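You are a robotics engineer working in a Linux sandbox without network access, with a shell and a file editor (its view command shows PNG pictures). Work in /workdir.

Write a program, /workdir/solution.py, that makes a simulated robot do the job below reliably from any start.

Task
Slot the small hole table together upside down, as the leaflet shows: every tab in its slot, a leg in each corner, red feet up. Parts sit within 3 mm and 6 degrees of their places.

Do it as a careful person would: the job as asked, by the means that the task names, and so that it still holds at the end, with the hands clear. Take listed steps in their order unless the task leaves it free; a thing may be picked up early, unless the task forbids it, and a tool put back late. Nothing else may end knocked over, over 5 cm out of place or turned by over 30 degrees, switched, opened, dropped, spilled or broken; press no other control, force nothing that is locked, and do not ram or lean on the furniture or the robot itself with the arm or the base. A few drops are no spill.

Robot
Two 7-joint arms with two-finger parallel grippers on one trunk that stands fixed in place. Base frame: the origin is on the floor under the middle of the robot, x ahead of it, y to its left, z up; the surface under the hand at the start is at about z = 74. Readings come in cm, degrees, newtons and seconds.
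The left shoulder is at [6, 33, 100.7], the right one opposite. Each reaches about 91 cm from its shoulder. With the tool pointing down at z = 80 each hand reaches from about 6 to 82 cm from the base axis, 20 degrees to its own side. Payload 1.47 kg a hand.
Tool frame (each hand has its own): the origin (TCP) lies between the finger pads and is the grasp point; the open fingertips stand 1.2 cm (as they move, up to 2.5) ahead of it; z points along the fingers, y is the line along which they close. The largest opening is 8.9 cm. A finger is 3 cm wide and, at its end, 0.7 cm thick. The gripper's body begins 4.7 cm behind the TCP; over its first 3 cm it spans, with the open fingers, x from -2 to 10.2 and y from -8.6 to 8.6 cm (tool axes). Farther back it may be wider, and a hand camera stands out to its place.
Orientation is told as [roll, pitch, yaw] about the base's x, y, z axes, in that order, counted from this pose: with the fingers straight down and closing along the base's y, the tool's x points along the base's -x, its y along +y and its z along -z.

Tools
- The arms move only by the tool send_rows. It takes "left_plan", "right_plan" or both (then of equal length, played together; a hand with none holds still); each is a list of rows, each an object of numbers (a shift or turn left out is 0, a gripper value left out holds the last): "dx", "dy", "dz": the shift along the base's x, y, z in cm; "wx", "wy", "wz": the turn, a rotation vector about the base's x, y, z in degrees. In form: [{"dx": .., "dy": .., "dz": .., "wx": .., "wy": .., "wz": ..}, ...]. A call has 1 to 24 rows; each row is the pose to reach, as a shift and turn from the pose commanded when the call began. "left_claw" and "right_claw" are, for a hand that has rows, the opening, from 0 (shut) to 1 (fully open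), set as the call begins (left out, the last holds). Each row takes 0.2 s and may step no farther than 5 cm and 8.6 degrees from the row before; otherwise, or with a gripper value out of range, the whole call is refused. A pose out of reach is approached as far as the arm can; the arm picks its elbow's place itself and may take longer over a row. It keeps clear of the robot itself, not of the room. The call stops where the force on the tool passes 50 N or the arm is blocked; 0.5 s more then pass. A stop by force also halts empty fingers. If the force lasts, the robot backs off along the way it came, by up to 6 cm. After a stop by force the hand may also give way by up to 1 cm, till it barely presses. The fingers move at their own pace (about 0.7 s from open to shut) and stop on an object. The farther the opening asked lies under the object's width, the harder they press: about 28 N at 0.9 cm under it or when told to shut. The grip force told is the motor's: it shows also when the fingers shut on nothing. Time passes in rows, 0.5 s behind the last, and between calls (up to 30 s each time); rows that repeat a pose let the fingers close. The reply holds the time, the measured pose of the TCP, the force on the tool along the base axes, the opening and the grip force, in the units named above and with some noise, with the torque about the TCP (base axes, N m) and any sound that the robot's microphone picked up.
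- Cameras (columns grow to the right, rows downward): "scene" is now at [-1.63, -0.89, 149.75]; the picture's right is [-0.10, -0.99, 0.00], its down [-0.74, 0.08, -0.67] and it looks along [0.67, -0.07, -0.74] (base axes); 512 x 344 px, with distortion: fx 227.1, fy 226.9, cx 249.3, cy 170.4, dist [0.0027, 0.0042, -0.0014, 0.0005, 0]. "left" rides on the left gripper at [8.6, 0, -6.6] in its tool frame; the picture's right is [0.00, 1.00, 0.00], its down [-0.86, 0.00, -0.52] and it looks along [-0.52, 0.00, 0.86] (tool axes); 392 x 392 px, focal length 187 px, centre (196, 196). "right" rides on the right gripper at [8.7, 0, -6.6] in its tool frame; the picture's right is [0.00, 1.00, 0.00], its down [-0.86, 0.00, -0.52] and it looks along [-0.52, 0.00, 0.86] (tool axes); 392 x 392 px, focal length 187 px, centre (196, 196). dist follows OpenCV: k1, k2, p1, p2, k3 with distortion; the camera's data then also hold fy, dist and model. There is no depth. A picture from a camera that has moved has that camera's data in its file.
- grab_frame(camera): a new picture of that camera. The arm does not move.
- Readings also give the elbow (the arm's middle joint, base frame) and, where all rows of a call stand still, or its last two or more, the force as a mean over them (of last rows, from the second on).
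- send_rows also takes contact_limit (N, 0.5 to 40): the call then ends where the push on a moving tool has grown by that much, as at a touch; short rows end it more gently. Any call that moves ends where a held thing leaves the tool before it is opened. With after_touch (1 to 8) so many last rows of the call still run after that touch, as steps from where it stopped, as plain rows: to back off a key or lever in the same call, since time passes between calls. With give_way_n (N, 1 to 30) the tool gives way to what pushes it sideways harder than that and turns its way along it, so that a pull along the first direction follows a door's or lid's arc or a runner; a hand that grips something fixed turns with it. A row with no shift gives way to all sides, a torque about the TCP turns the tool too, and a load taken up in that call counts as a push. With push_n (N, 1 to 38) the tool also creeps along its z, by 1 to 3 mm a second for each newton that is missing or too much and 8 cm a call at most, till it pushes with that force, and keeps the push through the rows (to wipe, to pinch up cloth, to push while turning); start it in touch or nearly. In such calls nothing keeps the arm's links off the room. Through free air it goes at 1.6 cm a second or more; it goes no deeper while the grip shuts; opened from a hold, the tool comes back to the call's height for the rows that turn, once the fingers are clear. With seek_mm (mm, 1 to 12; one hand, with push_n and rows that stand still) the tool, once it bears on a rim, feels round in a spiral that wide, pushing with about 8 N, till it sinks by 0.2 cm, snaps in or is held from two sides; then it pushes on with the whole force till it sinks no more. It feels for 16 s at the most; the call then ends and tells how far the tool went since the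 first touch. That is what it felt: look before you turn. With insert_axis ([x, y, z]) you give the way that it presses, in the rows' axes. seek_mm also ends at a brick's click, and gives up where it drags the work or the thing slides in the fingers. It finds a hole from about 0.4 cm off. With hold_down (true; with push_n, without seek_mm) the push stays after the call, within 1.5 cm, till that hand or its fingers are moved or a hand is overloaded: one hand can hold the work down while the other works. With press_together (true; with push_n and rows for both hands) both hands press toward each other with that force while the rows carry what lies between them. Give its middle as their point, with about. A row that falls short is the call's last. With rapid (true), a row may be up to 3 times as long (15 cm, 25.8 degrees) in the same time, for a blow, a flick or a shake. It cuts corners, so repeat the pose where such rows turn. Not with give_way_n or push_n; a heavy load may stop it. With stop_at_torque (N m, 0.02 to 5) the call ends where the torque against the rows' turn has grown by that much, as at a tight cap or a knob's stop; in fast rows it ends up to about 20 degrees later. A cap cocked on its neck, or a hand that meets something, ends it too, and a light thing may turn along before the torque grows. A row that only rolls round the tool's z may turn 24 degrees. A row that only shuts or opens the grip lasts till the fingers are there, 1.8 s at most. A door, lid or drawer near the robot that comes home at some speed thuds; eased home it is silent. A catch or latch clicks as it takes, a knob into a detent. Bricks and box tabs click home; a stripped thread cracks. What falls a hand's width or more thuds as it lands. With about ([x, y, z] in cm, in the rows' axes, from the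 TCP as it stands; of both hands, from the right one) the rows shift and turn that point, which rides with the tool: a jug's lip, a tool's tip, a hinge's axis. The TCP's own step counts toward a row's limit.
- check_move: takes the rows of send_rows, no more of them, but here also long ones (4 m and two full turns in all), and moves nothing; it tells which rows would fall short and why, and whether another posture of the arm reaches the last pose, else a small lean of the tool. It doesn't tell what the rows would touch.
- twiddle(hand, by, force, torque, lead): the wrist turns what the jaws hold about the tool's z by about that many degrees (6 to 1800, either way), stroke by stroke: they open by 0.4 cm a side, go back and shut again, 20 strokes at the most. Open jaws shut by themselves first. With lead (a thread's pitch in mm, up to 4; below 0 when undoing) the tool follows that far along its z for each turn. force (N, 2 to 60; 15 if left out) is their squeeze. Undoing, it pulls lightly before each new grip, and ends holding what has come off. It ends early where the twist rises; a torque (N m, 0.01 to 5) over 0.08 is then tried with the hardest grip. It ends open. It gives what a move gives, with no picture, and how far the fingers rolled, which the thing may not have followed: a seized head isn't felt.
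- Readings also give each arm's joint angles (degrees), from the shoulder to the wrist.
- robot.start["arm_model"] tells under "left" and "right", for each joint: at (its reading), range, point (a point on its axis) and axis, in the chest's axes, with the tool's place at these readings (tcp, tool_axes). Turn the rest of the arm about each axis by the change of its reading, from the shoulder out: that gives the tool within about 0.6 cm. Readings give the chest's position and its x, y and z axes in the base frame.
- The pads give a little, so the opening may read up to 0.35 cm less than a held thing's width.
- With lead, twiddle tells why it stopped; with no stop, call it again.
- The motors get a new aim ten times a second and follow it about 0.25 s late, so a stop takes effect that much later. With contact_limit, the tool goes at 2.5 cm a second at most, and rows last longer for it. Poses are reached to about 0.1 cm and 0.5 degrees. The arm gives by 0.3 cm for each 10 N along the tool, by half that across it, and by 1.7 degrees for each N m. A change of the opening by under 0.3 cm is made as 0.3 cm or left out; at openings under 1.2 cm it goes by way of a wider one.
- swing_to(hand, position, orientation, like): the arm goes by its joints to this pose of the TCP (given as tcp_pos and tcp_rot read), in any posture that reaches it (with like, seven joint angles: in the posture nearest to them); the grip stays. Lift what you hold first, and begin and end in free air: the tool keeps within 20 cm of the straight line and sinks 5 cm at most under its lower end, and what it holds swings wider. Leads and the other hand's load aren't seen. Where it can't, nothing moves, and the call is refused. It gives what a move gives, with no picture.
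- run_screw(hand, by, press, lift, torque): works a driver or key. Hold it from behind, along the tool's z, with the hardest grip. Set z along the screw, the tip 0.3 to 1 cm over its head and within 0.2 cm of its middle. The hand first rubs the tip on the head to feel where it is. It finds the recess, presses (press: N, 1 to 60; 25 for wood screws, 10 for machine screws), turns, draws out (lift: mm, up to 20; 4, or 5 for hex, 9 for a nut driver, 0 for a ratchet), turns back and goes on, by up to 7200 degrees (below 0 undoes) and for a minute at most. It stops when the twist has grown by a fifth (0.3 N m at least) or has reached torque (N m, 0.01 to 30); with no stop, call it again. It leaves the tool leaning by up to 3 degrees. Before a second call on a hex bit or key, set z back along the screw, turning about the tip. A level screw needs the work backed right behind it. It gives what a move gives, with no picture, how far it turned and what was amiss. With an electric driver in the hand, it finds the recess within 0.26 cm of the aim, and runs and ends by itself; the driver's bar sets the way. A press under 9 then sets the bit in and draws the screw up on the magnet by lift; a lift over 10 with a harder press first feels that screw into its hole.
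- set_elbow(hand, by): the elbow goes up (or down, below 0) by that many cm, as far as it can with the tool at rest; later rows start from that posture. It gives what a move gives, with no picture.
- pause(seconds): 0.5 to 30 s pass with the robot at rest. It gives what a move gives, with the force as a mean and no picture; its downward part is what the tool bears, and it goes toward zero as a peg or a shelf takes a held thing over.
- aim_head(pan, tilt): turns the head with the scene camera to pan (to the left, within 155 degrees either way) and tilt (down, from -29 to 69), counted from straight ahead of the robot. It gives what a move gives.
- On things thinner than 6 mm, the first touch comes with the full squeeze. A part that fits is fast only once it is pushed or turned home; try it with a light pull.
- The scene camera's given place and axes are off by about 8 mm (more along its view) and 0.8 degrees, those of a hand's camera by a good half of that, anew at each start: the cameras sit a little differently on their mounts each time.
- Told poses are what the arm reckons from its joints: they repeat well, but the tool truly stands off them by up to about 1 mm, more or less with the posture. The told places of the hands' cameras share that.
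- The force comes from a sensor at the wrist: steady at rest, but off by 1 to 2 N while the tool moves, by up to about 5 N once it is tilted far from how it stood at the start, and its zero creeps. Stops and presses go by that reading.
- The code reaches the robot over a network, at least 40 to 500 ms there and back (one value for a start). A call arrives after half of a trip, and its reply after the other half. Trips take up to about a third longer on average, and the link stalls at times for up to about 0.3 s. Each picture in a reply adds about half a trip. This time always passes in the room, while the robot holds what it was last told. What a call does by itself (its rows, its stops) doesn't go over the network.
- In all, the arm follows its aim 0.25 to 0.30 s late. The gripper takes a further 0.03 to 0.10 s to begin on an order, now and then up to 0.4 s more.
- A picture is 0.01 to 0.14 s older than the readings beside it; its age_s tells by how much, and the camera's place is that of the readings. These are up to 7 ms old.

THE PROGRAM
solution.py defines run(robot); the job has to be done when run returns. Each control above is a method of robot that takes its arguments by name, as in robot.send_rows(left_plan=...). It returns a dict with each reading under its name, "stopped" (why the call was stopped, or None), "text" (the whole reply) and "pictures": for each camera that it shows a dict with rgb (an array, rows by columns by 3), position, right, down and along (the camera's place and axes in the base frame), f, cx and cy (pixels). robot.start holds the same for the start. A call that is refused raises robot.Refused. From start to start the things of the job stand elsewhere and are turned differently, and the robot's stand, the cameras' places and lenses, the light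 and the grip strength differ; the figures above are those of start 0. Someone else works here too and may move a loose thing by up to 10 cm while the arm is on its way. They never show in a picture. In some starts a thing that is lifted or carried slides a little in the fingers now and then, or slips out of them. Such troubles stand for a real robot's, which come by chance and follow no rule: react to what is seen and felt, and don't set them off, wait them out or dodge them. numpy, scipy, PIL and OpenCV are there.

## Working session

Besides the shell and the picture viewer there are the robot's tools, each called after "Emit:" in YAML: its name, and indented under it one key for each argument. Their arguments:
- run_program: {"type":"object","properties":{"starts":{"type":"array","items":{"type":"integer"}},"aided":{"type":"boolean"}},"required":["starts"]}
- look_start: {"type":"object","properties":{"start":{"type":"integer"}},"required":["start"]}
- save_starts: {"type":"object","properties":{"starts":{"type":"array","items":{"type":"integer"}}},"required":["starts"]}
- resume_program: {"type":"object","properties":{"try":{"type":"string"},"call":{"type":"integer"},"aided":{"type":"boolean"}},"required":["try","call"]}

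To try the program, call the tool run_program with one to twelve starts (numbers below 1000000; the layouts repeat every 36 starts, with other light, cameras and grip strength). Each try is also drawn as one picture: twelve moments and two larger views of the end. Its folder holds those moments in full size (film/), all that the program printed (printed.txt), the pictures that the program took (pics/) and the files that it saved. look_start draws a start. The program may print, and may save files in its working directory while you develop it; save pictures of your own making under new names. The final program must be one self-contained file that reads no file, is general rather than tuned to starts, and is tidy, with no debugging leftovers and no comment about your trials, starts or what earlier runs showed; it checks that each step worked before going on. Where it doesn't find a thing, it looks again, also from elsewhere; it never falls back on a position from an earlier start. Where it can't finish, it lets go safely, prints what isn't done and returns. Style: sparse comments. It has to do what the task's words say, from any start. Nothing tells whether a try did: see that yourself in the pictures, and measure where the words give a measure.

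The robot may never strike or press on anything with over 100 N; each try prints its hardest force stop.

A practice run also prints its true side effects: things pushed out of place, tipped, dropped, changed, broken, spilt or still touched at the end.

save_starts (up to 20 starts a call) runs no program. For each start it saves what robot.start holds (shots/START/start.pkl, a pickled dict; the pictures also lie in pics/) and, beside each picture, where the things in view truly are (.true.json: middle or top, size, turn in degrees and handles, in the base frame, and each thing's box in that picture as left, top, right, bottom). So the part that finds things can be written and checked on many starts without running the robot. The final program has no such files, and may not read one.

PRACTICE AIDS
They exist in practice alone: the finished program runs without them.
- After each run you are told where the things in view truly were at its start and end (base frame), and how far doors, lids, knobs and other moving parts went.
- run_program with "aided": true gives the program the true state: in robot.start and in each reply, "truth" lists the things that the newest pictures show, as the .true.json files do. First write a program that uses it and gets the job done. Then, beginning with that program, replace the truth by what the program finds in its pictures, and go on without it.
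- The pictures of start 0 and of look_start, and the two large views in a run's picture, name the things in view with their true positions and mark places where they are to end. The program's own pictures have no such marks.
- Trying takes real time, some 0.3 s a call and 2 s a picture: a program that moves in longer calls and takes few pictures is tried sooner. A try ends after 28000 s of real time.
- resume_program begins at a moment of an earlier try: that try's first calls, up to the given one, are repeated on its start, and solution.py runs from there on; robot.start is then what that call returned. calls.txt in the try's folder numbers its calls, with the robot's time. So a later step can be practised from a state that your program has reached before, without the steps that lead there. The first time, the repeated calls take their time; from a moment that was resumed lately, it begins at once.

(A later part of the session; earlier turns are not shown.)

```bash
cd /workdir && cat src/30_scene.py
```

```text
# ---------------------------------------------------------------- what stands where

TABLE_TOP = box(frame(z=TABLE), (20, 130), (-120, 120), (-5, 0))

Shove = collections.namedtuple('Shove', 'merit part hand poses motion path blocking')
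Failure = collections.namedtuple('Failure', 'hand pose reach')


class Scene:
    """What is known of the kit and the table, and the plans that follow from it."""

    def __init__(self, hands):
        self.hands = hands
        self.plate = None
        self.fitted = []
        self.loose = []
        self.missing = []
        self.crooked = []
        self.walls = []
        self.slots = []
        self.failed = []
        self.jams = []
        self.furniture = [TABLE_TOP]
        self.area = self.room = None

    def assembly(self):
        return [self.plate] + [seat.on(self.plate.pose) for seat in self.fitted]

    def parts(self):
        return (self.assembly() if self.plate else []) + self.loose

    def obstacles(self, *but):
        parts = self.parts()
        for other in but:
            same = [part for part in parts if part.kind == other.kind and distance(part.pose, other.pose) < 0.8]
            if same:
                parts.remove(min(same, key=lambda part: distance(part.pose, other.pose)))
        return [part.box for part in parts]

    def rack_boxes(self):
        """A rack is two combs, joined by a low rail just inside either end slot."""
        boxes = []
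        for slot in self.slots:
            bar, foot = 6 if 'long' in slot.kind else 7.75, shifted(slot.pose, z=-RACK_TOP)
            boxes += [box(foot, (x - 0.6, x + 0.6), (-1.7, 1.7), (0, 2.3)) for x in (-bar, bar)]
            beside = [apply(inverse(foot), other.centre)[1] / 2 for other in self.slots
                      if 0 < distance(other.pose, slot.pose) < 5]
            boxes += [box(foot, (-bar, bar), (y - 0.6, y + 0.6), (0, 0.4)) for y in beside if len(beside) == 1]
        return boxes

    def loose_legs(self, but=None):
        return [part for part in self.loose if part.kind == 'leg' and part.upright and part is not but]

    def open_seats(self, kind):
        return [seat for seat in SEATS if seat.kind == kind and seat not in self.fitted]

    def due(self):
        """The kind of part that the leaflet's present step takes."""
        return next((kind for kind in STEPS if self.open_seats(kind)), None)

    def astray(self, part):
        over_plate = box(self.plate.pose, *((-half, half) for half in PLATE_HALF), (0, 15))
        return not part.upright or clearance([part.box], [over_plate]) < 0

    def map_table(self, views):
        """Maps the bare table, and takes what stands behind the plate for a wall."""
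        self.area = Area.around(self.plate.pose, 50, 0.5)
        racks = self.rack_boxes() + [grown(slot.box, 0.3) for slot in self.slots]
        self.room = self.area.bare_table(views, self.obstacles() + racks)
        x, y = self.plate.pose[:2, 3]
        for side in np.arange(y - 20, y + 21, 4):
            ahead = np.c_[np.arange(x + 14, x + 46), np.full(32, side)]
            for foot in ahead[~self.on_table(ahead)][:1]:
                self.walls.append(box(frame(*foot, TABLE, tilt=15), (1, 6), (-2, 2), (0, 25)))
        self.furniture = [TABLE_TOP] + self.rack_boxes() + self.walls

    def on_table(self, points):
        filled = cv2.morphologyEx((self.room > 0).astype(np.float32), cv2.MORPH_CLOSE, np.ones((11, 11)))
        return self.area.value(filled, points) > 0.5

    def room_for(self, part, hand_pose, grasp, slack=0):
        """The standing parts in the way of the hand as it grips at that pose, or None if something else is."""
        half, tip = grasp.opening / 2, -fingertip(grasp.opening)
        shape = [*gripper_boxes(grasp.opening), box(frame(), (-1.5, 1.5), (-half, half), (tip, tip + 7))]
        gripper = carried(hand_pose, shape)

        def meets(boxes, gap, slack=0):
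            return clearance(gripper, boxes) < gap - slack or (
                by_edges(grasp) and clearance(carried(hand_pose @ frame(z=-0.5), shape), boxes) < -0.05 - slack)

        others = [other for other in self.loose if distance(other.pose, part.pose) > 0.01]
        movable = [other for other in others if other.upright and (other.kind == 'leg' or not part.upright)]
        fallen = [other for other in others if not other.upright]
        if (clearance(gripper, [TABLE_TOP]) < 0.2 or meets([other.box for other in fallen], -0.5)
                or meets(self.obstacles(part, *movable, *fallen) + self.furniture[1:], 0.2, slack)):
            return None
        return [other for other in movable
                if distance(other.pose, hand_pose) < 35 and meets([other.box], 0.6 if other.kind == 'leg' else 0.2)]

    def setbacks(self, hand, pose):
        """How often a hand has failed at about that pose; the nearer, the more it counts."""
        gaps = [max(distance(pose, other) / reach, np.linalg.norm(turn_between(pose, other)) / (10 + 3 * reach))
                for who, other, reach in self.failed if who is hand]
        return sum(1.6 - gap for gap in gaps if gap < 1)

    def jams_at(self, part):
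        """The directions in which a part could not be moved from about where it lies."""
        return [direction for centre, direction in self.jams if np.linalg.norm(centre - part.centre) < 6]

    def ways_to_hold(self, part, grasps=None, slack=0):
        """Plans, as yet without an end, for taking a part; the best come first. slack narrows the margins."""
        ways = []
        grasps = fitting_grasps(part.kind) if grasps is None else grasps
        for pose, grasp in itertools.product(alike(part.kind, part.pose), grasps):
            at = pose @ grasp.pose
            eases = {hand: hand.ease(at) for hand in self.hands}
            blocking = self.room_for(part, at, grasp, slack) if max(eases.values()) > -np.inf else None
            for hand, ease in eases.items():
                if blocking is not None and ease > -np.inf:
                    merit = ease - grasp.cost - 3 * (len(blocking) + self.setbacks(hand, at))
                    ways.append(Plan(merit, part, hand, pose, grasp, None, blocking))
        return sorted(ways, key=lambda way: -way.merit)

    def best_plan(self, ways, target, check_room=True):
        """The best of the ways that also bring the part to target, or None."""
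        plans = [way._replace(merit=way.merit + way.hand.ease(end @ way.grasp.hold), end=end)
                 for way in ways for end in alike(way.part.kind, target)]
        best = None
        for plan in sorted(plans, key=lambda plan: -plan.merit):
            if plan.merit <= (best.merit if best else -np.inf):
                break
            at = plan.end @ plan.grasp.hold
            blocking = self.room_for(plan.part, at, plan.grasp) if check_room else []
            if blocking is not None:
                merit = plan.merit - 3 * (len(blocking) + self.setbacks(plan.hand, at))
                if best is None or merit > best.merit:
                    best = plan._replace(merit=merit, blocking=plan.blocking + blocking)
        return best

    def pairing(self, ways, seats, plate_pose, check_room=True):
        """Shares out parts, given by their ways to hold, among seats: a merit, and seats with plans."""
        plans = [[self.best_plan(options, plate_pose @ seat.pose, check_room) for seat in seats] for options in ways]
        merits = np.array([[max(plan.merit, NO_PLAN + 1) if plan else NO_PLAN for plan in row] for row in plans])
        pairs = list(zip(*linear_sum_assignment(merits, maximize=True)))
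        return sum(merits[pair] for pair in pairs), [(seats[j], plans[i][j]) for i, j in pairs]

    def corridor(self, goal):
        """The plate's boxes on its way to a goal."""
        shift = (goal - self.plate.pose)[:2, 3]
        return [Part('plate', shifted(self.plate.pose, *share * shift)).box for share in np.linspace(0.2, 1, 5)]

    def drawing_effort(self, goal):
        """What it takes to draw the plate to a goal; infinite where it can't go."""
        corridor, legs = self.corridor(goal), self.loose_legs()
        fixed = self.rack_boxes() + [part.box for part in self.loose if part not in legs]
        inner = [(i * (PLATE_HALF[0] - 2), j * (PLATE_HALF[1] - 2), 0) for i in (-1, 0, 1) for j in (-1, 0, 1)]
        if (min(self.area.value(self.room, apply(step, inner)).min() for step in corridor) < 1
                or clearance(corridor, fixed) < min(0.6, clearance([self.plate.box], fixed) - 0.05)):
            return np.inf
        return 0.15 * distance(goal, self.plate.pose) + sum(clearance(corridor, [leg.box]) < 2 for leg in legs)

    def place_away_from(self, part):
        """Where to draw the plate so that it leaves room at a part beside it, or None."""
        best, best_merit = None, -np.inf
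        for far, turn in itertools.product((1.6, 3, 5), range(0, 360, 30)):
            goal = shifted(self.plate.pose, *far * frame(yaw=turn)[:2, 0])
            gap = clearance([Part('plate', goal).box], [part.box])
            merit = min(gap, 3) - self.drawing_effort(goal) if gap > 1.45 else -np.inf
            if merit > best_merit:
                best, best_merit = goal, merit
        return best

    def working_place(self):
        """Where the plate should lie for the arms to reach all its open seats."""
        ways = {kind: [self.ways_to_hold(part) for part in self.loose if part.kind == kind] for kind in STRIPS}
        leg_holds = [[pose @ grasp.hold for pose in alike('leg', seat.pose) for grasp in fitting_grasps('leg')[::2]]
                     for seat in self.open_seats('leg')]

        def merit(pose):
            if not any(ways.values()):
                return sum(max([NO_PLAN] + [hand.ease(pose @ hold) for hand in self.hands for hold in holds])
                           for holds in leg_holds)
            return sum(self.pairing(options, self.open_seats(kind), pose, False)[0]
                       for kind, options in ways.items() if options)

        best, best_merit = self.plate.pose, merit(self.plate.pose) + 3
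        for x, y in itertools.product(range(-24, 7, 2), np.arange(-12, 12.1, 1.5)):
            goal = shifted(self.plate.pose, x, y)
            effort = self.drawing_effort(goal) if best_merit < 0 else np.inf
            if -effort > best_merit and merit(goal) - effort > best_merit:
                best, best_merit = goal, merit(goal) - effort
        return best

    def free_spots(self, part, roll, keep_clear):
        """Poses, with their merits, in which a part so rolled rests on the bare table."""
        shape = Part(part.kind, frame(roll=roll)).box
        reach = np.abs(shape[:3, :3]) @ shape[3, :3]
        resting = frame(*(0, 0, TABLE + reach[2]) - shape[:3, 3], roll=roll)
        corners = [(i * max(reach[0] - 2, 0), j * max(reach[1] - 2, 0), 0) for i in (-1, 0, 1) for j in (-1, 1)]
        others = self.obstacles(part) + self.furniture[1:] + list(keep_clear)
        points = self.area.points[::4, ::4][self.room[::4, ::4] > 4]
        spots = []
        for point, yaw in itertools.product(points, range(0, 360 if roll else 90 if part.kind == 'leg' else 180, 45)):
            place = frame(*point, 0, yaw)
            bare = self.area.value(self.room, apply(place, corners)).min()
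            gap = clearance([Part(part.kind, place @ resting).box], others) if bare > 4 else 0
            if gap > 1.5:
                tight = (bare < 5) + (gap < 2.5)
                merit = min(gap, 7) + min(bare, 8) / 2 - 3 * tight - np.linalg.norm(point - part.centre[:2]) / 12
                spots.append((merit, place @ resting))
        return sorted(spots, key=lambda spot: -spot[0])

    def prospect(self, part, pose):
        """How well a part could be dealt with from another pose."""
        resting, part.pose = part.pose, pose
        if part.upright:
            plans = [self.pairing([self.ways_to_hold(part)], self.open_seats(part.kind), self.plate.pose)[1][0][1]]
        elif part.kind == 'leg':
            plans = self.ways_to_hold(part, [grasp for grasp in rescue_grasps('leg') if grasp.pose[2, 2] > 0.6])
        else:
            flat = Part(part.kind, pose @ frame(roll=90 - angles(pose)[2] % 180))
            plans = self.ways_to_hold(flat, edge_grasps(part.kind))
        part.pose = resting
        return plans[0].merit if plans and plans[0] else -np.inf

    def parking_plan(self, ways, roll=0, keep_clear=(), look_ahead=True):
        """A plan to set a part on the bare table, standing or rolled onto its side, or None."""
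        ways = [way for way in ways if not way.blocking
                and any((end @ way.grasp.hold)[2, 2] > 0.2 for end in alike(way.part.kind, frame(roll=roll)))][:40]
        best, best_merit = None, -np.inf
        for merit, pose in self.free_spots(ways[0].part, roll, keep_clear)[:1500] if ways else ():
            if merit + ways[0].merit <= best_merit:
                break
            plan = self.best_plan(ways, pose)
            if plan is None or plan.blocking:
                continue
            merit += plan.merit
            if look_ahead and merit > best_merit:
                merit += self.prospect(plan.part, pose)
            if merit > best_merit:
                best, best_merit = plan, merit
        return best

    def clearing_plan(self, part, keep_clear):
        """A plan to park a standing part that is in the way, or None."""
        grasps = fitting_grasps(part.kind) + (pinches() if part.kind in STRIPS else [])
        return self.parking_plan(self.ways_to_hold(part, grasps), 0, keep_clear, look_ahead=part.kind in STRIPS)

    def shove_plan(self, part, chance):
        """The best push that brings a part into the open, or None."""
        legs, fingers = self.loose_legs(part), gripper_boxes(0)
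        others = self.obstacles(part, *legs) + self.furniture[1:]
        long_half = part.box[:3, :3] @ (part.box[3, :3] * (part.box[3, :3] > 5))
        grasps = cheapest(edge_grasps(part.kind), 24) + cheapest(rescue_grasps(part.kind), 24)

        def margins(motion):
            bare = self.area.value(self.room, apply(motion, part.centre + np.outer((0, -0.8, 0.8), long_half)))
            return np.minimum([clearance([part.on(motion).box], others), *bare], (0.6, 4, 1, 1))

        def gain(motion):
            resting, part.pose = part.pose, motion @ part.pose
            merit = max([NO_PLAN - 4] + [way.merit for way in self.ways_to_hold(part, grasps)])
            merit += min(clearance([part.box], others), 3)
            part.pose = resting
            return merit + margins(motion)[1] + 2 * chance.random()

        least, shoves = margins(frame()) - (0.3, 0.6, 0.6, 0.6), []
        for contact, motions in pushes(part):
            motions = list(itertools.takewhile(lambda motion: (margins(motion) > least).all(), motions))
            jams = sum(direction @ contact[:2, 0] > 0.5 for direction in self.jams_at(part))
            gains = {count: gain(motions[count]) - count / 16 - 6 * jams
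                     for count in (3, 6, 12, 20, 30) if count < len(motions)}
            for pose, cost in pushing_poses(part, contact) if gains else ():
                poses = [pose] + [motion @ shifted(pose, *0.5 * contact[:2, 0]) for motion in motions]
                for count in gains:
                    path = np.vstack([carried(pose, fingers) for pose in poses[:count + 2:2]])
                    if clearance(path, others) < 0.1:
                        break
                    path = np.vstack([path, [part.on(motion).box for motion in motions[1:count + 1]]])
                    blocking = [leg for leg in legs if clearance(path, [leg.box]) < 0.6]
                    for hand in self.hands:
                        merit = gains[count] + min(hand.ease(pose), hand.ease(poses[count + 1])) - cost
                        merit -= 2 * len(blocking) + 3 * self.setbacks(hand, pose)
                        shoves.append(Shove(merit, part, hand, poses[:count + 2], motions[count], path, blocking))
        return max((shove for shove in shoves if shove.merit > -np.inf), key=lambda shove: shove.merit, default=None)

    def handover_plan(self, way):
        """A plan by which the other hand takes a strip, held by its edges in that way, by its faces; or None."""
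        kind, giver = way.part.kind, way.hand
        taker = next(hand for hand in self.hands if hand is not giver)
        fingers = gripper_boxes(way.grasp.opening)
        takings = []
        for turn, x, tilt in itertools.product((0, 180), np.arange(-7, 7.1, 0.5), (0, 15, 30)):
            hold = frame(x, 0, -0.6, tilt=tilt)
            grasp = Grasp(hold, hold, STRIP_THICK, 2.2, abs(x) / 2 + abs(tilt - 15) / 30)
            if clearance(carried(frame(yaw=turn) @ hold, gripper_boxes(2.2)), carried(way.grasp.hold, fingers)) > 1.3:
                takings.append((turn, grasp))
        takings = sorted(takings, key=lambda taking: taking[1].cost)[:12]
        obstacles, best = self.obstacles(way.part) + self.furniture, None
        for x, y, z, yaw, roll in itertools.product((44, 52), (0, -8, 8), (12, 20), range(0, 360, 15), (-45, 45)):
            pose = frame(x, y, TABLE + z, yaw, roll=roll)
            giving = pose @ way.grasp.hold
            ease = giver.ease(giving) - z / 20 - abs(y) / 20
            for turn, grasp in takings if ease > -np.inf else ():
                taking = pose @ frame(yaw=turn) @ grasp.hold
                apart = giver.outward * (giving - taking)[1, 2]
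                merit = ease + taker.ease(taking) - grasp.cost + 2 * apart
                if apart > 0.6 and merit > (best.merit if best else -np.inf) and clearance(
                        np.vstack([carried(giving, fingers), carried(taking, fingers)]), obstacles) > 2:
                    best = Plan(merit, Part(kind, pose), taker, pose @ frame(yaw=turn), grasp, None, [])
        return best
```

```bash
cd /workdir && cat src/20_arm.py src/25_grasps.py
```

```text
# ---------------------------------------------------------------- arms

ROW_KEYS = ('dx', 'dy', 'dz', 'wx', 'wy', 'wz')
FULL_OPENING = 8.9
ARM_LENGTH, WRIST_BACK, WRIST_ASIDE = 64.9, 24.7, 7.6
CAMERA = frame(-8.6, 0, 6.6)


class Trouble(Exception):
    """A step that can't be done as things stand."""


class OutOfReach(Trouble):
    """The arm stopped short without meeting anything."""


class Slipped(Trouble):
    def __init__(self, part):
        super().__init__(f'a {part.kind} slipped out of the fingers')
        self.part = part


class Hand:
    def __init__(self, robot, side):
        self.robot, self.side = robot, side
        self.outward = 1 if side == 'left' else -1
        model = robot.start['arm_model'][side]
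        self.pivots = np.add(robot.start['chest position'], model['point'])
        self.axes = model['axis'] / np.linalg.norm(model['axis'], axis=1, keepdims=True)
        self.limits = np.transpose(model['range'])
        self.shoulder = self.pivots[0]
        self.home = frame(*self.shoulder[:2] + (32, 15 * self.outward), TABLE + 38, 180 + 20 * self.outward)
        self.mount = np.zeros(6)
        self.held = self.grasp = None
        self.read(robot.start)
        self.aim, self.first_pose, self.first_joints = self.pose, self.pose, self.joints

    def read(self, reply):
        roll, tilt, yaw = reply[self.side + '_tcp_rot']
        self.pose = frame(*reply[self.side + '_tcp_pos'], yaw, tilt, roll)
        self.force = np.array(reply[self.side + '_contact_force'])
        self.torque = np.array(reply[self.side + '_torque'])  # dev
        self.width = reply[self.side + '_grip_width']
        self.joints = np.array(reply[self.side + '_joint angles'])
        self.stopped = reply['stopped']
        if self.held and self.width < self.grasp.width / 2:
            part, self.held, self.aim = self.load(), None, self.pose
            raise Slipped(part)

    def bearing(self, pose):
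        x, y, _ = apply(pose, (0, 0, WRIST_BACK)) - self.shoulder
        return np.degrees(np.arctan2(y, x))

    def reserve(self, pose):
        """How far inside its reach the arm is at a pose; below 0 outside, or where the wrist would wind up."""
        x, y, z = apply(inverse(pose), self.shoulder) - (0, 0, WRIST_BACK)
        stretch = np.hypot(z, np.hypot(x, y) - WRIST_ASIDE)
        winding = abs(wrap(heading(pose) - self.bearing(pose) - 180))
        return min(ARM_LENGTH - stretch, stretch - 22, (125 - winding) / 3)

    def ease(self, pose):
        """0 where the hand works freely at and above a pose, less near its limits."""
        if pose[2, 2] < 0.2:
            return -np.inf
        reserve = min(self.reserve(pose), self.reserve(shifted(pose, z=7)), pose[1, 3] * self.outward + 30)
        return min(reserve - 5, 0) / 1.5 if reserve > 1 else -np.inf

    def forward(self, joints):
        """The hand's pose at these joint angles, and how it shifts and turns with each of them."""
        turns = Rotation.from_rotvec(self.axes * (joints - self.first_joints)[:, None], degrees=True).as_matrix()
        link, lines = frame(), []
        for pivot, axis, turn in zip(self.pivots, self.axes, turns):
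            lines.append((apply(link, pivot), link[:3, :3] @ axis))
            link = link @ np.block([[turn, (pivot - turn @ pivot)[:, None]], [0, 0, 0, 1]])
        pose, (pivots, axes) = link @ self.first_pose, np.swapaxes(lines, 0, 1)
        return pose, np.c_[np.radians(np.cross(axes, pose[:3, 3] - pivots)), axes].T

    def posture(self, pose):
        """Joint angles, with the elbow up and short of their limits, that reach a pose; or None."""
        for wrist in ((-25, 60, 0), (0, 110, 100), (0, 110, -100)):
            joints = usual = np.array([-self.outward * self.bearing(pose) - 20, 30, 35, 100, *wrist])
            for step in range(30):
                reached, slopes = self.forward(joints)
                miss = np.r_[(pose - reached)[:3, 3], turn_between(reached, pose)]
                if step > 8 and np.abs(miss).max() < 0.3:
                    return joints
                drift = 0.2 * (usual - joints) * (np.arange(7) < 3) * (step < 6)
                damped = slopes @ slopes.T + 0.002 * np.eye(6)
                change = drift + slopes.T @ np.linalg.solve(damped, miss - slopes @ drift)
                joints = np.clip(joints + change / max(1, np.abs(change).max() / 30), *self.limits + [[8], [-8]])
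        return None

    def cramped(self):
        """Whether the wrist has flipped over or a joint is near its limit."""
        return self.joints[5] < 0 or np.abs(self.limits - self.joints).min() < 15

    def way(self, start, goal, step=4.5, turn=8):
        """Poses from start to goal; the hand turns the way round that doesn't wind up its wrist."""
        ends = np.array([np.r_[pose[:3, 3], angles(pose)] for pose in (start, goal)])
        if np.linalg.norm(turn_between(start, goal)) > 30:
            for end, pose in zip(ends, (start, goal)):
                end[3] = self.bearing(pose) + (end[3] - self.bearing(pose)) % 360
        else:
            ends[1, 3:] = ends[0, 3:] + wrap(ends[1, 3:] - ends[0, 3:])
        for count in itertools.count(max(1, int(np.ceil(distance(start, goal) / step)))):
            poses = [frame(*values) for values in np.linspace(*ends, count + 1)]
            if all(np.linalg.norm(turn_between(*pair)) <= turn for pair in zip(poses, poses[1:])):
                return poses[1:]

    def play(self, poses, opening=None, **options):
        """Goes through poses, counted from the last aim. Returns whether it got through."""
        if opening is not None and not self.held:
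            options[self.side + '_claw'] = min(1.0, opening / FULL_OPENING)
        for first in range(0, len(poses), 24):
            rows = [np.r_[(pose - self.aim)[:3, 3], turn_between(self.aim, pose)] for pose in poses[first:first + 24]]
            options[self.side + '_plan'] = [dict(zip(ROW_KEYS, row.tolist())) for row in rows]
            self.read(self.robot.send_rows(**options))
            self.aim = self.pose if self.stopped else poses[first + len(rows) - 1]
            if self.stopped:
                return False
        return True

    def move(self, *goals, step=4.5, opening=None, **options):
        """Goes along straight lines, starting in free air."""
        self.aim = self.pose
        ends = (self.aim,) + goals
        poses = [pose for start, end in zip(ends, goals) for pose in self.way(start, end, step) + [end]]
        # The motors take whole steps of 1 mm and half a degree.
        last = frame(*self.aim[:3, 3] + np.round((poses[-1] - self.aim)[:3, 3], 1))
        turn = np.round(2 * turn_between(self.aim, poses[-1])) / 2
        last[:3, :3] = Rotation.from_rotvec(turn, degrees=True).as_matrix() @ self.aim[:3, :3]
        return self.play(poses[:-2] + [last, last], opening, **options)

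    def at(self, pose, slack=1):
        return distance(self.pose, pose) < 0.4 * slack and np.linalg.norm(turn_between(self.pose, pose)) < 2 * slack

    def swing(self, goal, obstacles):
        """Goes by the joints into a good posture. Where that is refused, rows first lead the arm part of the way."""
        posture = self.posture(goal)
        for _ in range(0 if posture is None else 6):
            try:
                self.read(self.robot.swing_to(hand=self.side, position=goal[:3, 3].tolist(),
                                              orientation=angles(goal)[::-1].tolist(), like=posture.tolist()))
                self.aim = self.pose
                return
            except self.robot.Refused:
                postures = np.linspace(self.joints, posture, int(np.abs(posture - self.joints).sum() / 9) + 2)
                poses = [self.forward(joints)[0] for joints in postures[4:21:4]]
                log('   STAGES', len(postures), self.joints, posture, [round(clearance(self.boxes(pose), obstacles)) for pose in poses])
                if not poses or min(clearance(self.boxes(pose), obstacles) for pose in poses) < 3:
                    break
                self.move(*poses)
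        raise OutOfReach('the arm could not unwind')

    def grip(self, opening):
        self.play([self.aim], opening)

    def rest(self, seconds=0.5):
        self.read(self.robot.pause(seconds=seconds))

    def load(self):
        """The held part in the base frame."""
        return self.held.on(self.pose)

    def boxes(self, pose=None):
        """The gripper and its load, with room for the load to slide down in the fingers."""
        pose = self.pose if pose is None else pose
        boxes = list(carried(pose, gripper_boxes(self.width)))
        for sag in (0, 3) if self.held else ():
            boxes += list(carried(shifted(pose, z=-sag), [self.held.box]))
        return boxes

    def look(self):
        picture = self.robot.grab_frame(camera=self.side)['pictures'][self.side]
        return View(picture, self.mount, carried(self.pose, gripper_boxes(self.width)[1:]))

    def viewpoint(self, target, yaw, tilt, away):
        """A pose from which the camera sees target, moved toward or away from the shoulder as far as needed."""
        pose = frame(*target, yaw, tilt) @ frame(tilt=-25) @ frame(z=away) @ frame(tilt=25) @ inverse(CAMERA)
        inward = (self.shoulder - pose[:3, 3])[:2]
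        for step in sorted(range(-14, 40), key=abs):
            moved = shifted(pose, *step * inward / np.linalg.norm(inward))
            if self.reserve(moved) > 2:
                return moved
        return None



# ---------------------------------------------------------------- grasps

# The hand's pose on a part before and after the fingers close.
Grasp = collections.namedtuple('Grasp', 'pose hold width opening cost')
Plan = collections.namedtuple('Plan', 'merit part hand start grasp end blocking')
NO_PLAN = -8


def alike(kind, pose):
    """The poses in which a part looks the same."""
    return [pose @ frame(yaw=yaw) for yaw in range(0, 360, 90 if kind == 'leg' else 180)]


def nearest_alike(kind, pose, to):
    return min(alike(kind, pose), key=lambda other: np.linalg.norm(turn_between(other, to)))


def present_hold(hand):
    return Plan(0, hand.load(), hand, hand.load().pose, hand.grasp, None, [])


def swept(plan):
    """The gripper's boxes at the start of a plan and at its end."""
    poses = [plan.start @ plan.grasp.pose] + ([] if plan.end is None else [plan.end @ plan.grasp.hold])
    return np.vstack([carried(pose, gripper_boxes(plan.grasp.opening)) for pose in poses])


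def cheapest(grasps, count):
    return sorted(grasps, key=lambda grasp: grasp.cost)[:count]


def way_out(hand_pose):
    """The steepest direction in which the fingers slide off what lies between them."""
    up = (0, 0, 1) - hand_pose[2, 1] * hand_pose[:3, 1]
    return up / np.linalg.norm(up)


def fitting_grasps(kind):
    """Grasps from above on a part that stands upright."""
    if kind == 'leg':
        holds = [(frame(max(0, tilt - 45) / 15, 0, -1.4, tilt=tilt), abs(tilt - 15) / 15)
                 for tilt in (15, 0, 30, 45, 60)]
        return [Grasp(hold, hold, LEG_SIDE, 6.5, cost) for hold, cost in holds]
    holds = [(frame(x, 0, -0.6, tilt=tilt), abs(tilt - 25) / 12 + abs(x) / 2)
             for tilt, x in ((25, 0), (35, 0), (15, -1.5), (45, 0), (35, 2), (45, 2), (25, -2), (45, 4))]
    return [Grasp(hold, hold, STRIP_THICK, 2.2, cost) for hold, cost in holds]


def rescue_grasps(kind):
    """Grasps at either end of a part that may lie anyhow. A twisted one turns it as the fingers close."""
    found = []
    if kind == 'leg':
        styles = ((0, 6, 0.9), (0, 6, 1.6), (0, 4.8, 0.9), (-25, 7.2, 0.9), (25, 7.2, 0.9))
        for tilt, depth, (twist, opening, off) in itertools.product((-60, -45, -30, 0, 25, 50, 75), (3, 1.4), styles):
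            hold = frame(off * np.sign(tilt), 0, -depth, tilt=tilt)
            cost = abs(twist) / 12 + (depth < 2) + (off > 1) + 1.5 * (opening < 5) + abs(tilt) / 60
            found.append(Grasp(frame(yaw=twist) @ hold, hold, LEG_SIDE, opening, cost))
    else:
        styles = ((0.6, 25, 2.2), (0.6, 0, 2.2), (0.6, 45, 2.2), (0.6, 10, 1.3), (-1.3, 0, 2.2))
        for x, (depth, tilt, opening), twist in itertools.product(np.arange(-7.5, 7.6, 1.5), styles, (0, -25, 25)):
            pad, hand = frame(x, 0, -1), frame(z=1 - depth, tilt=tilt)
            cost = abs(x) / 2.5 + abs(twist) / 15 + 2 * (depth < 0) + (opening < 2) + abs(tilt - 15) / 30
            twisted = pad @ frame(roll=twist) @ hand
            found.append(Grasp(twisted, pad @ hand, STRIP_THICK, opening + abs(twist) / 20, cost))
    flip = frame(z=-(LEG_BODY + FOOT if kind == 'leg' else STRIP_BODY), roll=180)
    return found + [grasp._replace(pose=flip @ grasp.pose, hold=flip @ grasp.hold) for grasp in found]


def pinches():
    """Grasps on just the top edge of an upright strip, against which something may lean."""
    holds = [(frame(x, 0, fingertip(0) - depth), 2 + abs(x) / 2 + depth) for x in (0, -2, 2) for depth in (0.5, 0.9)]
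    return [Grasp(hold, hold, STRIP_THICK, 1.6, cost) for hold, cost in holds]


def edge_grasps(kind):
    """Grasps across a strip that lies about flat, with the fingertips just short of its lower edge."""
    if kind == 'leg':
        return []
    _, tab, half, *_ = STRIPS[kind]
    found, tilts, twists = [], (0, 15, -15, 30), (0, -12, 12, -25, 25)
    for x, tilt, twist, yaw in itertools.product(np.arange(-6, 6.1, 1.5), tilts, twists, (0, 180)):
        overlap = half + 1.5 - abs(abs(x) - tab)
        breadth = STRIP_BODY + TAB * (overlap > 0)
        width, drop = np.abs(frame(roll=twist)[1:3, 1:3]) @ (breadth, STRIP_THICK / 2)
        across = frame(x, 0, -breadth / 2, roll=90 + twist) @ frame(z=0.6 - drop / 2, yaw=yaw)
        hold = across @ frame(tilt / 25, tilt=tilt) @ frame(-1.5 * np.sign(tilt), 0, fingertip(width + 1.3))
        cost = x ** 2 * (10 + abs(tilt)) / 100 + abs(tilt) / 8 + abs(twist) / 12 + 2 * (-0.4 < overlap < 0.6)
        found.append(Grasp(hold, hold, width, width + 1.3, cost))
    return found


def pushes(part):
    """Ways to push a lying part: the place of contact, with x along the push, and the part's motion at each half cm."""
    axes = frame(*part.centre[:2], 0, lie(part))
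    length, breadth, _ = np.abs(axes[:3, :3].T @ part.box[:3, :3]) @ part.box[3, :3]
    for turn, share in [(0, 0), (180, 0), *itertools.product((90, 270), (0, 0.5, -0.5, 0.95, -0.95))]:
        course, travel = axes @ frame(yaw=turn), np.arange(0, 15.1, 0.5)
        if share:
            pivot = course @ frame(-breadth, -np.sign(share) * length)
            turns = -np.degrees(travel / (length * (share + np.sign(share))))
            motions = [pivot @ frame(yaw=yaw) @ inverse(pivot) for yaw in turns if abs(yaw) < 50]
        else:
            motions = [frame(*far * course[:2, 0]) for far in travel]
        yield course @ frame(-(breadth if turn % 180 else length), share * length), motions


def pushing_poses(part, contact):
    """Poses, with their costs, in which the closed fingertips stand half a cm behind a part."""
    fingers, found = gripper_boxes(0)[4:], []
    for height, turn, tilt in itertools.product((0, PLATE_THICK, 2.4, 5.2), range(0, 360, 90), (0, 25)):
        pose = contact @ frame(-4, 0, TABLE + height + 0.15, turn, tilt) @ frame(-1.5 * (tilt > 0), 0, fingertip(0))
        for _ in range(4):
            pose = shifted(pose, *contact[:2, 0] * (clearance(carried(pose, fingers), [part.box]) - 0.5))
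        if clearance(carried(shifted(pose, *contact[:2, 0] * 1.2, 0.15), fingers), [part.box]) < 0:
            found.append((pose, height / 4 + tilt / 50 + (turn % 180 == 0)))
    return found


def lie(part):
    """The heading of a part's length."""
    x, y = part.pose[:2, 2 if part.kind == 'leg' else 0]
    return np.degrees(np.arctan2(y, x))


def straightening_grasps():
    holds = [frame(x, 0, 1, tilt=tilt) for x in (0, -2, 2) for tilt in (15, 25, 45)]
    return [Grasp(hold, hold, STRIP_THICK, 3.2, index / 10) for index, hold in enumerate(holds)]


def by_edges(grasp):
    return abs(grasp.hold[2, 1]) > 0.5
```

```bash
cd /workdir && cat src/00_head.py; cat devtail.py | head -80; cat rs.sh; cat q12.py
```

```text
"""Slots the small hole table together upside down: ribs, aprons, then legs.

Lengths are in cm, angles in degrees. Poses are 4x4 matrices in the base frame.
A hand's frame has z toward the wrist and x away from its camera; a part's
frame lies in the middle of its top, with z up and x along its length.
"""
import collections
import contextlib
import itertools

import cv2
import numpy as np
from scipy import fft
from scipy.ndimage import map_coordinates
from scipy.optimize import linear_sum_assignment
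from scipy.spatial.transform import Rotation

TABLE = 74.0
PLATE_HALF = (12.8, 10.3)
PLATE_THICK = 0.6
PLATE_TOP = TABLE + PLATE_THICK
STRIP_THICK, STRIP_BODY, TAB = 0.4, 4.5, 0.5
RACK_TOP = 5.4
LEG_SIDE, LEG_BODY, FOOT_RADIUS, FOOT = 4.0, 10.4, 1.6, 0.6

# Half length, tab middle and half length, hole radius and middles, notch middle and edge.
STRIPS = {
    'long rib': (11.75, 4.0, 1.2, 1.18, (-4, 0, 4), 7.5, 'top'),
    'cross rib': (9.25, 2.4, 1.0, 1.18, (0,), 5.0, 'bottom'),
    'long apron': (12.2, 8.2, 1.2, 0.78, (-10, -5, 0, 5, 10), None, None),
    'short apron': (9.25, 5.6, 1.0, 0.78, (-7.5, -2.5, 2.5, 7.5), None, None),
}

# The leaflet's steps in order: each part's places on the plate as x, y, yaw.
STEPS = {
    'long rib': [(0, 5.0, 0), (0, -5.0, 0)],
    'cross rib': [(7.5, 0, 90), (-7.5, 0, 90)],
    'long apron': [(0, 9.52, 0), (0, -9.52, 0)],
    'short apron': [(12.02, 0, 90), (-12.02, 0, 90)],
    'leg': [(x, y, 0) for x in (9.76, -9.76) for y in (7.26, -7.26)],
}


# ---------------------------------------------------------------- geometry

def frame(x=0.0, y=0.0, z=0.0, yaw=0.0, tilt=0.0, roll=0.0):
    (ca, cb, cc), (sa, sb, sc) = (f(np.radians([yaw, tilt, roll])) for f in (np.cos, np.sin))
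    return np.array([[ca * cb, ca * sb * sc - sa * cc, ca * sb * cc + sa * sc, x],
                     [sa * cb, sa * sb * sc + ca * cc, sa * sb * cc - ca * sc, y],
                     [-sb, cb * sc, cb * cc, z],
                     [0, 0, 0, 1]])


def angles(pose):
    """Yaw, tilt and roll, as frame takes them."""
    return np.degrees([np.arctan2(pose[1, 0], pose[0, 0]), -np.arcsin(np.clip(pose[2, 0], -1, 1)),
                       np.arctan2(pose[2, 1], pose[2, 2])])


def heading(pose):
    return angles(pose)[0]


def wrap(angle, period=360):
    return (angle + period / 2) % period - period / 2


def inverse(pose):
    out = np.eye(4)
    out[:3, :3] = pose[:3, :3].T
    out[:3, 3] = -pose[:3, 3] @ pose[:3, :3]
    return out


def apply(pose, points):
    return np.asarray(points, float) @ pose[:3, :3].T + pose[:3, 3]


def shifted(pose, x=0.0, y=0.0, z=0.0):
    return frame(x, y, z) @ pose


def at_least(pose, height):
    return shifted(pose, z=max(0, height - pose[2, 3]))


def turn_between(a, b):
    """Rotation vector, about the base's axes, that takes pose a to pose b."""
    return Rotation.from_matrix(b[:3, :3] @ a[:3, :3].T).as_rotvec(degrees=True)


def distance(a, b):
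    return np.linalg.norm(a[:3, 3] - b[:3, 3])


def box(pose, xs, ys, zs):
    """A box as its centre's pose, with its half sizes in the last row."""
    low, high = np.sort([xs, ys, zs]).T
    out = pose @ frame(*(low + high) / 2)
    out[3, :3] = (high - low) / 2
    return out


def grown(b, margin):
    out = b.copy()
    out[3, :3] += margin
    return out


def carried(pose, boxes):
    """Boxes given in the frame of pose, in the base frame."""
    out = np.array(boxes, float)
    out[:, :3] = pose[:3, :3] @ out[:, :3]
    out[:, :3, 3] += pose[:3, 3]
    return out


def clearance(first, second):
    """Least gap between two sets of boxes, by separating axes; below 0 where they overlap."""
    if not len(first) or not len(second):
        return np.inf
    a, b = (np.array(side, float) for side in (first, second))
    # Pairs whose upright bounding boxes lie far apart need no closer look.
    extent_a, extent_b = ((np.abs(side[:, :3, :3]) @ side[:, 3, :3, None])[..., 0] for side in (a, b))
    rough = (np.abs(a[:, None, :3, 3] - b[:, :3, 3]) - extent_a[:, None] - extent_b).max(2)
    i, j = np.nonzero(rough <= max(3, rough.min()))
    a, b = a[i], b[j]
    sides_a, sides_b = (side[:, :3, :3].transpose(0, 2, 1) for side in (a, b))
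    crossed = np.cross(sides_a[:, :, None], sides_b[:, None]).reshape(-1, 9, 3)
    axes = np.concatenate([sides_a, sides_b, crossed], 1)
    length = np.linalg.norm(axes, axis=2)
    gaps = np.abs(axes @ (a - b)[:, :3, 3:])
    for side in (a, b):
        gaps -= np.abs(axes @ side[:, :3, :3]) @ side[:, 3, :3, None]
    return np.where(length > 1e-3, gaps[..., 0] / np.maximum(length, 1e-3), -np.inf).max(1).min()


def hidden(eye, points, boxes):
    """Which points have a box between them and the eye."""
    out = np.zeros(len(points), bool)
    for b in boxes:
        start = (eye - b[:3, 3]) @ b[:3, :3]
        ray = (points - eye) @ b[:3, :3] + 1e-9
        near, far = (-b[3, :3] - start) / ray, (b[3, :3] - start) / ray
        enter, leave = np.minimum(near, far).max(1), np.maximum(near, far).min(1)
        out |= (enter < leave) & (enter < 0.995) & (enter > 0)
    return out


# ---------------------------------------------------------------- shapes

def line(a, b, spacing=0.6):
    """Samples along a flat outline that has its material on the left: x, y and direction."""
    a, b = np.array(a, float), np.array(b, float)
    length = np.linalg.norm(b - a)
    count = max(1, round(length / spacing) - 1)
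    share = np.arange(1, count + 1)[:, None] / (count + 1)
    return np.c_[a + share * (b - a), np.tile((b - a) / length, (count, 1))]


def path(*corners):
    return np.vstack([line(a, b) for a, b in zip(corners, corners[1:])])


def rectangle(x, y, half_x, half_y, hole=False):
    corners = [(x + i * half_x, y + j * half_y) for i, j in ((-1, -1), (1, -1), (1, 1), (-1, 1), (-1, -1))]
    return path(*corners[::-1 if hole else 1])


def circle(x, y, radius, hole=False, count=12):
    angle = np.arange(count) * 2 * np.pi / count
    sense = -1 if hole else 1
    return np.c_[x + radius * np.cos(angle), y + radius * np.sin(angle),
                 -sense * np.sin(angle), sense * np.cos(angle)]


def extrude(outline, face, depth, shown=(1, 0, 1)):
    """Edge samples of an outline on a face: point, direction, the normals of face and wall, the
    wall's depth, and whether the edge shows when the eye sees the face, the wall, or both."""
    count = len(outline)
    flat = np.zeros((count, 1))
    along = np.c_[outline[:, 2:], flat] @ face[:3, :3].T
    normal = np.tile(face[:3, 2], (count, 1))
    return np.c_[apply(face, np.c_[outline[:, :2], flat]), along, normal, np.cross(along, normal),
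                 flat + depth, flat, flat + shown]


def plate_edges():
    cuts = [circle(x, y, 0.78, True) for x in (-10, -5, 0, 5, 10) for y in (-7.5, -2.5, 2.5, 7.5)]
    for kind, (_, tab, half, *_) in STRIPS.items():
        for (x, y, yaw), side in itertools.product(STEPS[kind], (-tab, tab)):
            cuts.append(rectangle(x, side, 0.23, half, True) if yaw else rectangle(side, y, half, 0.23, True))
    return extrude(np.vstack(cuts + [rectangle(0, 0, *PLATE_HALF)]), frame(), PLATE_THICK)


def strip_edges(kind):
    end, tab, half, radius, holes, notch, edge = STRIPS[kind]
    low, middle, gap = -STRIP_BODY, -STRIP_BODY / 2, 0.25
    top, bottom = [(end, 0), (0, 0)], [(0, low), (tab - half, low), (tab - half, low - TAB),
                                       (tab + half, low - TAB), (tab + half, low), (end, low)]
    if edge == 'top':
        top[1:1] = [(notch + gap, 0), (notch + gap, middle), (notch - gap, middle), (notch - gap, 0)]
    if edge == 'bottom':
        bottom[-1:-1] = [(notch - gap, low), (notch - gap, middle), (notch + gap, middle), (notch + gap, low)]
    right = path(*bottom, *top)
    outline = np.vstack([right, right * [-1, 1, 1, -1]])
    cuts = np.vstack([circle(x, middle, radius, True) for x in holes])
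    faces = [frame(yaw=yaw) @ frame(y=-STRIP_THICK / 2, roll=90) for yaw in (0, 180)]
    ends = np.vstack([line((x, -np.sign(x) * 0.2), (x, np.sign(x) * 0.2), 0.1) for x in (end, -end)])
    return np.vstack([extrude(ends, frame(), 0)] + [extrude(cuts, face, STRIP_THICK) for face in faces]
                     + [extrude(outline, face, STRIP_THICK, (1, 1, 1)) for face in faces])


def leg_edges():
    half, contour = LEG_SIDE / 2 - 0.085, (1, 1, 0)
    side = path((-half, -LEG_BODY), (half, -LEG_BODY), (half, 0), (-half, 0))
    faces = [frame(yaw=yaw) @ frame(y=-half, z=-FOOT, roll=90) for yaw in (0, 90, 180, 270)]
    foot = circle(0, 0, FOOT_RADIUS, count=20)
    return np.vstack([extrude(foot, frame(z=-0.1), 0, (1, 0, 0)), extrude(foot, frame(z=-FOOT), 0, (0, 1, 1))]
                     + [extrude(side, face, LEG_SIDE, contour) for face in faces])


EDGES = {'plate': plate_edges(), 'leg': leg_edges(), **{kind: strip_edges(kind) for kind in STRIPS}}


class Part:
    def __init__(self, kind, pose):
        self.kind, self.pose = kind, pose

    @property
    def box(self):
        if self.kind == 'plate':
            (x, y), depth = PLATE_HALF, PLATE_THICK
        elif self.kind == 'leg':
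            x, y, depth = LEG_SIDE / 2, LEG_SIDE / 2, LEG_BODY + FOOT
        else:
            x, y, depth = STRIPS[self.kind][0], STRIP_THICK / 2, STRIP_BODY + TAB
        return box(self.pose, (-x, x), (-y, y), (-depth, 0))

    @property
    def centre(self):
        return self.box[:3, 3]

    @property
    def upright(self):
        return self.pose[2, 2] > 0.98 and abs(self.pose[2, 0]) < 0.02

    def on(self, base):
        """The part in the frame in which base, its own frame so far, is given."""
        return Part(self.kind, base @ self.pose)


SEATS = [Part(kind, frame(x, y, LEG_BODY + FOOT if kind == 'leg' else STRIP_BODY, yaw))
         for kind, places in STEPS.items() for x, y, yaw in places]


def fingertip(opening):
    return np.interp(opening, (0, 4.3, 7.3, 8.9), (2.44, 2.2, 1.75, 1.23))


def gripper_boxes(opening):
    half, tip, here = opening / 2, -fingertip(opening), frame()
    wide = 6 + 0.3 * opening
    camera = box(here, (-10.2, -3.8), (-4.5, 4.5), (4.7, 9))
    boxes = [camera, box(here, (-2.2, 2.2), (-wide, wide), (4.7, 9)), box(here, (-3.8, 0), (-6, 6), (5.2, 9)),
             box(here, (-4.5, 4.8), (-6.5, 6.5), (7.6, 30))]
    finger = (0.9, 0, 1.2), (1.2, 1.2, 4), (1.8, 4, 5.3), (2.6, 5.3, 7.2)
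    for side, (thick, start, end) in itertools.product((-1, 1), finger):
        boxes.append(box(here, (-1.5, 1.5), (side * half, side * (half + thick)), (tip + start, tip + end)))
    return np.array(boxes)


# ---- dev helpers
import pickle
np.set_printoptions(precision=2,suppress=True,linewidth=200)
LOG=open('log.txt','a',buffering=1)
def log(*a): print(*a,file=LOG)
def show(p): return np.r_[p[:3,3],angles(p)]
def keep(name,o): pickle.dump(o,open(name+'.pkl','wb'))
def hs(h,tag=''): log(tag,show(h.pose),'F',h.force,'T',h.torque,'w',h.width,(h.stopped or '')[:110])
def slim(v): return dict(v.__dict__,rgb=v.rgb.astype(np.float16),mount=v.mount.copy(),directions=None)
STASH=[0]
def stash(job,hand,view):
    STASH[0]+=1
    keep('look%03d'%STASH[0],dict(view=slim(view),plate=job.plate.pose,fitted=[SEATS.index(s) for s in job.fitted],loose=[(p.kind,p.pose) for p in job.loose],held=hand.held and (hand.held.kind,hand.held.pose),hand=hand.pose))
import copy
RESUME=None
STOP=99
def patch(job): pass
class Counted:
    def __init__(s,r,n=0): s.r,s.n,s.start,s.Refused=r,n,r.start,r.Refused
    def __getattr__(s,k):
        f=getattr(s.r,k)
        def g(**a):
            s.n+=1; s.hook(k,a); return f(**a)
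        return g
    def hook(s,k,a): pass
def bare(p): return p and (p.kind,p.pose.copy())
def checkpoint(j):
    n=j.robot.n; log('== call',n)
    keep('state%04d'%n,dict(n=n,start={k:j.robot.start[k] for k in j.robot.start if k!='pictures'},plate=bare(j.plate),fitted=[SEATS.index(s) for s in j.fitted],crooked=[SEATS.index(s) for s in j.crooked],walls=j.walls,loose=[bare(p) for p in j.loose],slots=[bare(p) for p in j.slots],missing=[bare(p) for p in j.missing],furniture=j.furniture,
        area=j.area.__dict__,room=j.room,hands=[dict({k:v for k,v in h.__dict__.items() if k not in('robot','move','play')},held=bare(h.held),grasp=h.grasp and tuple(h.grasp)) for h in j.hands]))
def restore(robot,f):
    d=pickle.load(open(f,'rb')); robot.start=d['start']; robot.n=d['n']; j=Job(robot)
    j.plate=Part(*d['plate']); j.fitted=[SEATS[i] if isinstance(i,int) else min(SEATS,key=lambda s:distance(s.pose,i[1])) for i in d['fitted']]; j.crooked=[SEATS[i] for i in d.get('crooked',[])]; j.walls=d.get('walls',[]); j.furniture=d['furniture']
    j.loose,j.slots,j.missing=([Part(*p) for p in d[k]] for k in ('loose','slots','missing'))
    j.furniture=[TABLE_TOP]+j.rack_boxes()+j.walls; j.area=Area.__new__(Area); j.area.__dict__=d['area']; j.room=d['room']
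    for h,v in zip(j.hands,d['hands']): h.__dict__.update(v); h.held=h.held and Part(*h.held); h.grasp=h.grasp and Grasp(*h.grasp)
    return j
def make_job(robot):
    robot=Counted(robot)
    job=restore(robot,RESUME) if RESUME else Job(robot)
    patch(job)
    seen=collections.Counter(); step=job.step
    def guarded():
        if len(job.fitted)>=STOP: raise DeadEnd('dev: stop')
        try: step()
        except (Trouble,robot.Refused) as t:
            k=(str(t),len(job.fitted)); seen[k]+=1
            if seen[k]>4 and not isinstance(t,Slipped): raise DeadEnd('dev: repeated '+str(t))
            raise
    job.step=guarded
    return job
#!/bin/bash
# rs.sh run call [extra python] : build with a resume state
cd /workdir; printf "RESUME='/workdir/runs/%s/state%04d.pkl'\n%s\n" $1 $2 "$3" > /tmp/tail.py; ./build.sh devtail.py /tmp/tail.py
from lib import *
ims=[]
for f in sys.argv[1:]:
    r,c=f.split(':'); J=state(f'runs/{r}/state{int(c):04d}.pkl'); ims.append(topmap(J,k=7))
save('a',np.hstack(ims))
```

```bash
cd /workdir && python3 q12.py 047_start2043:312 047_start2047:573
```

```text
(no output)
```

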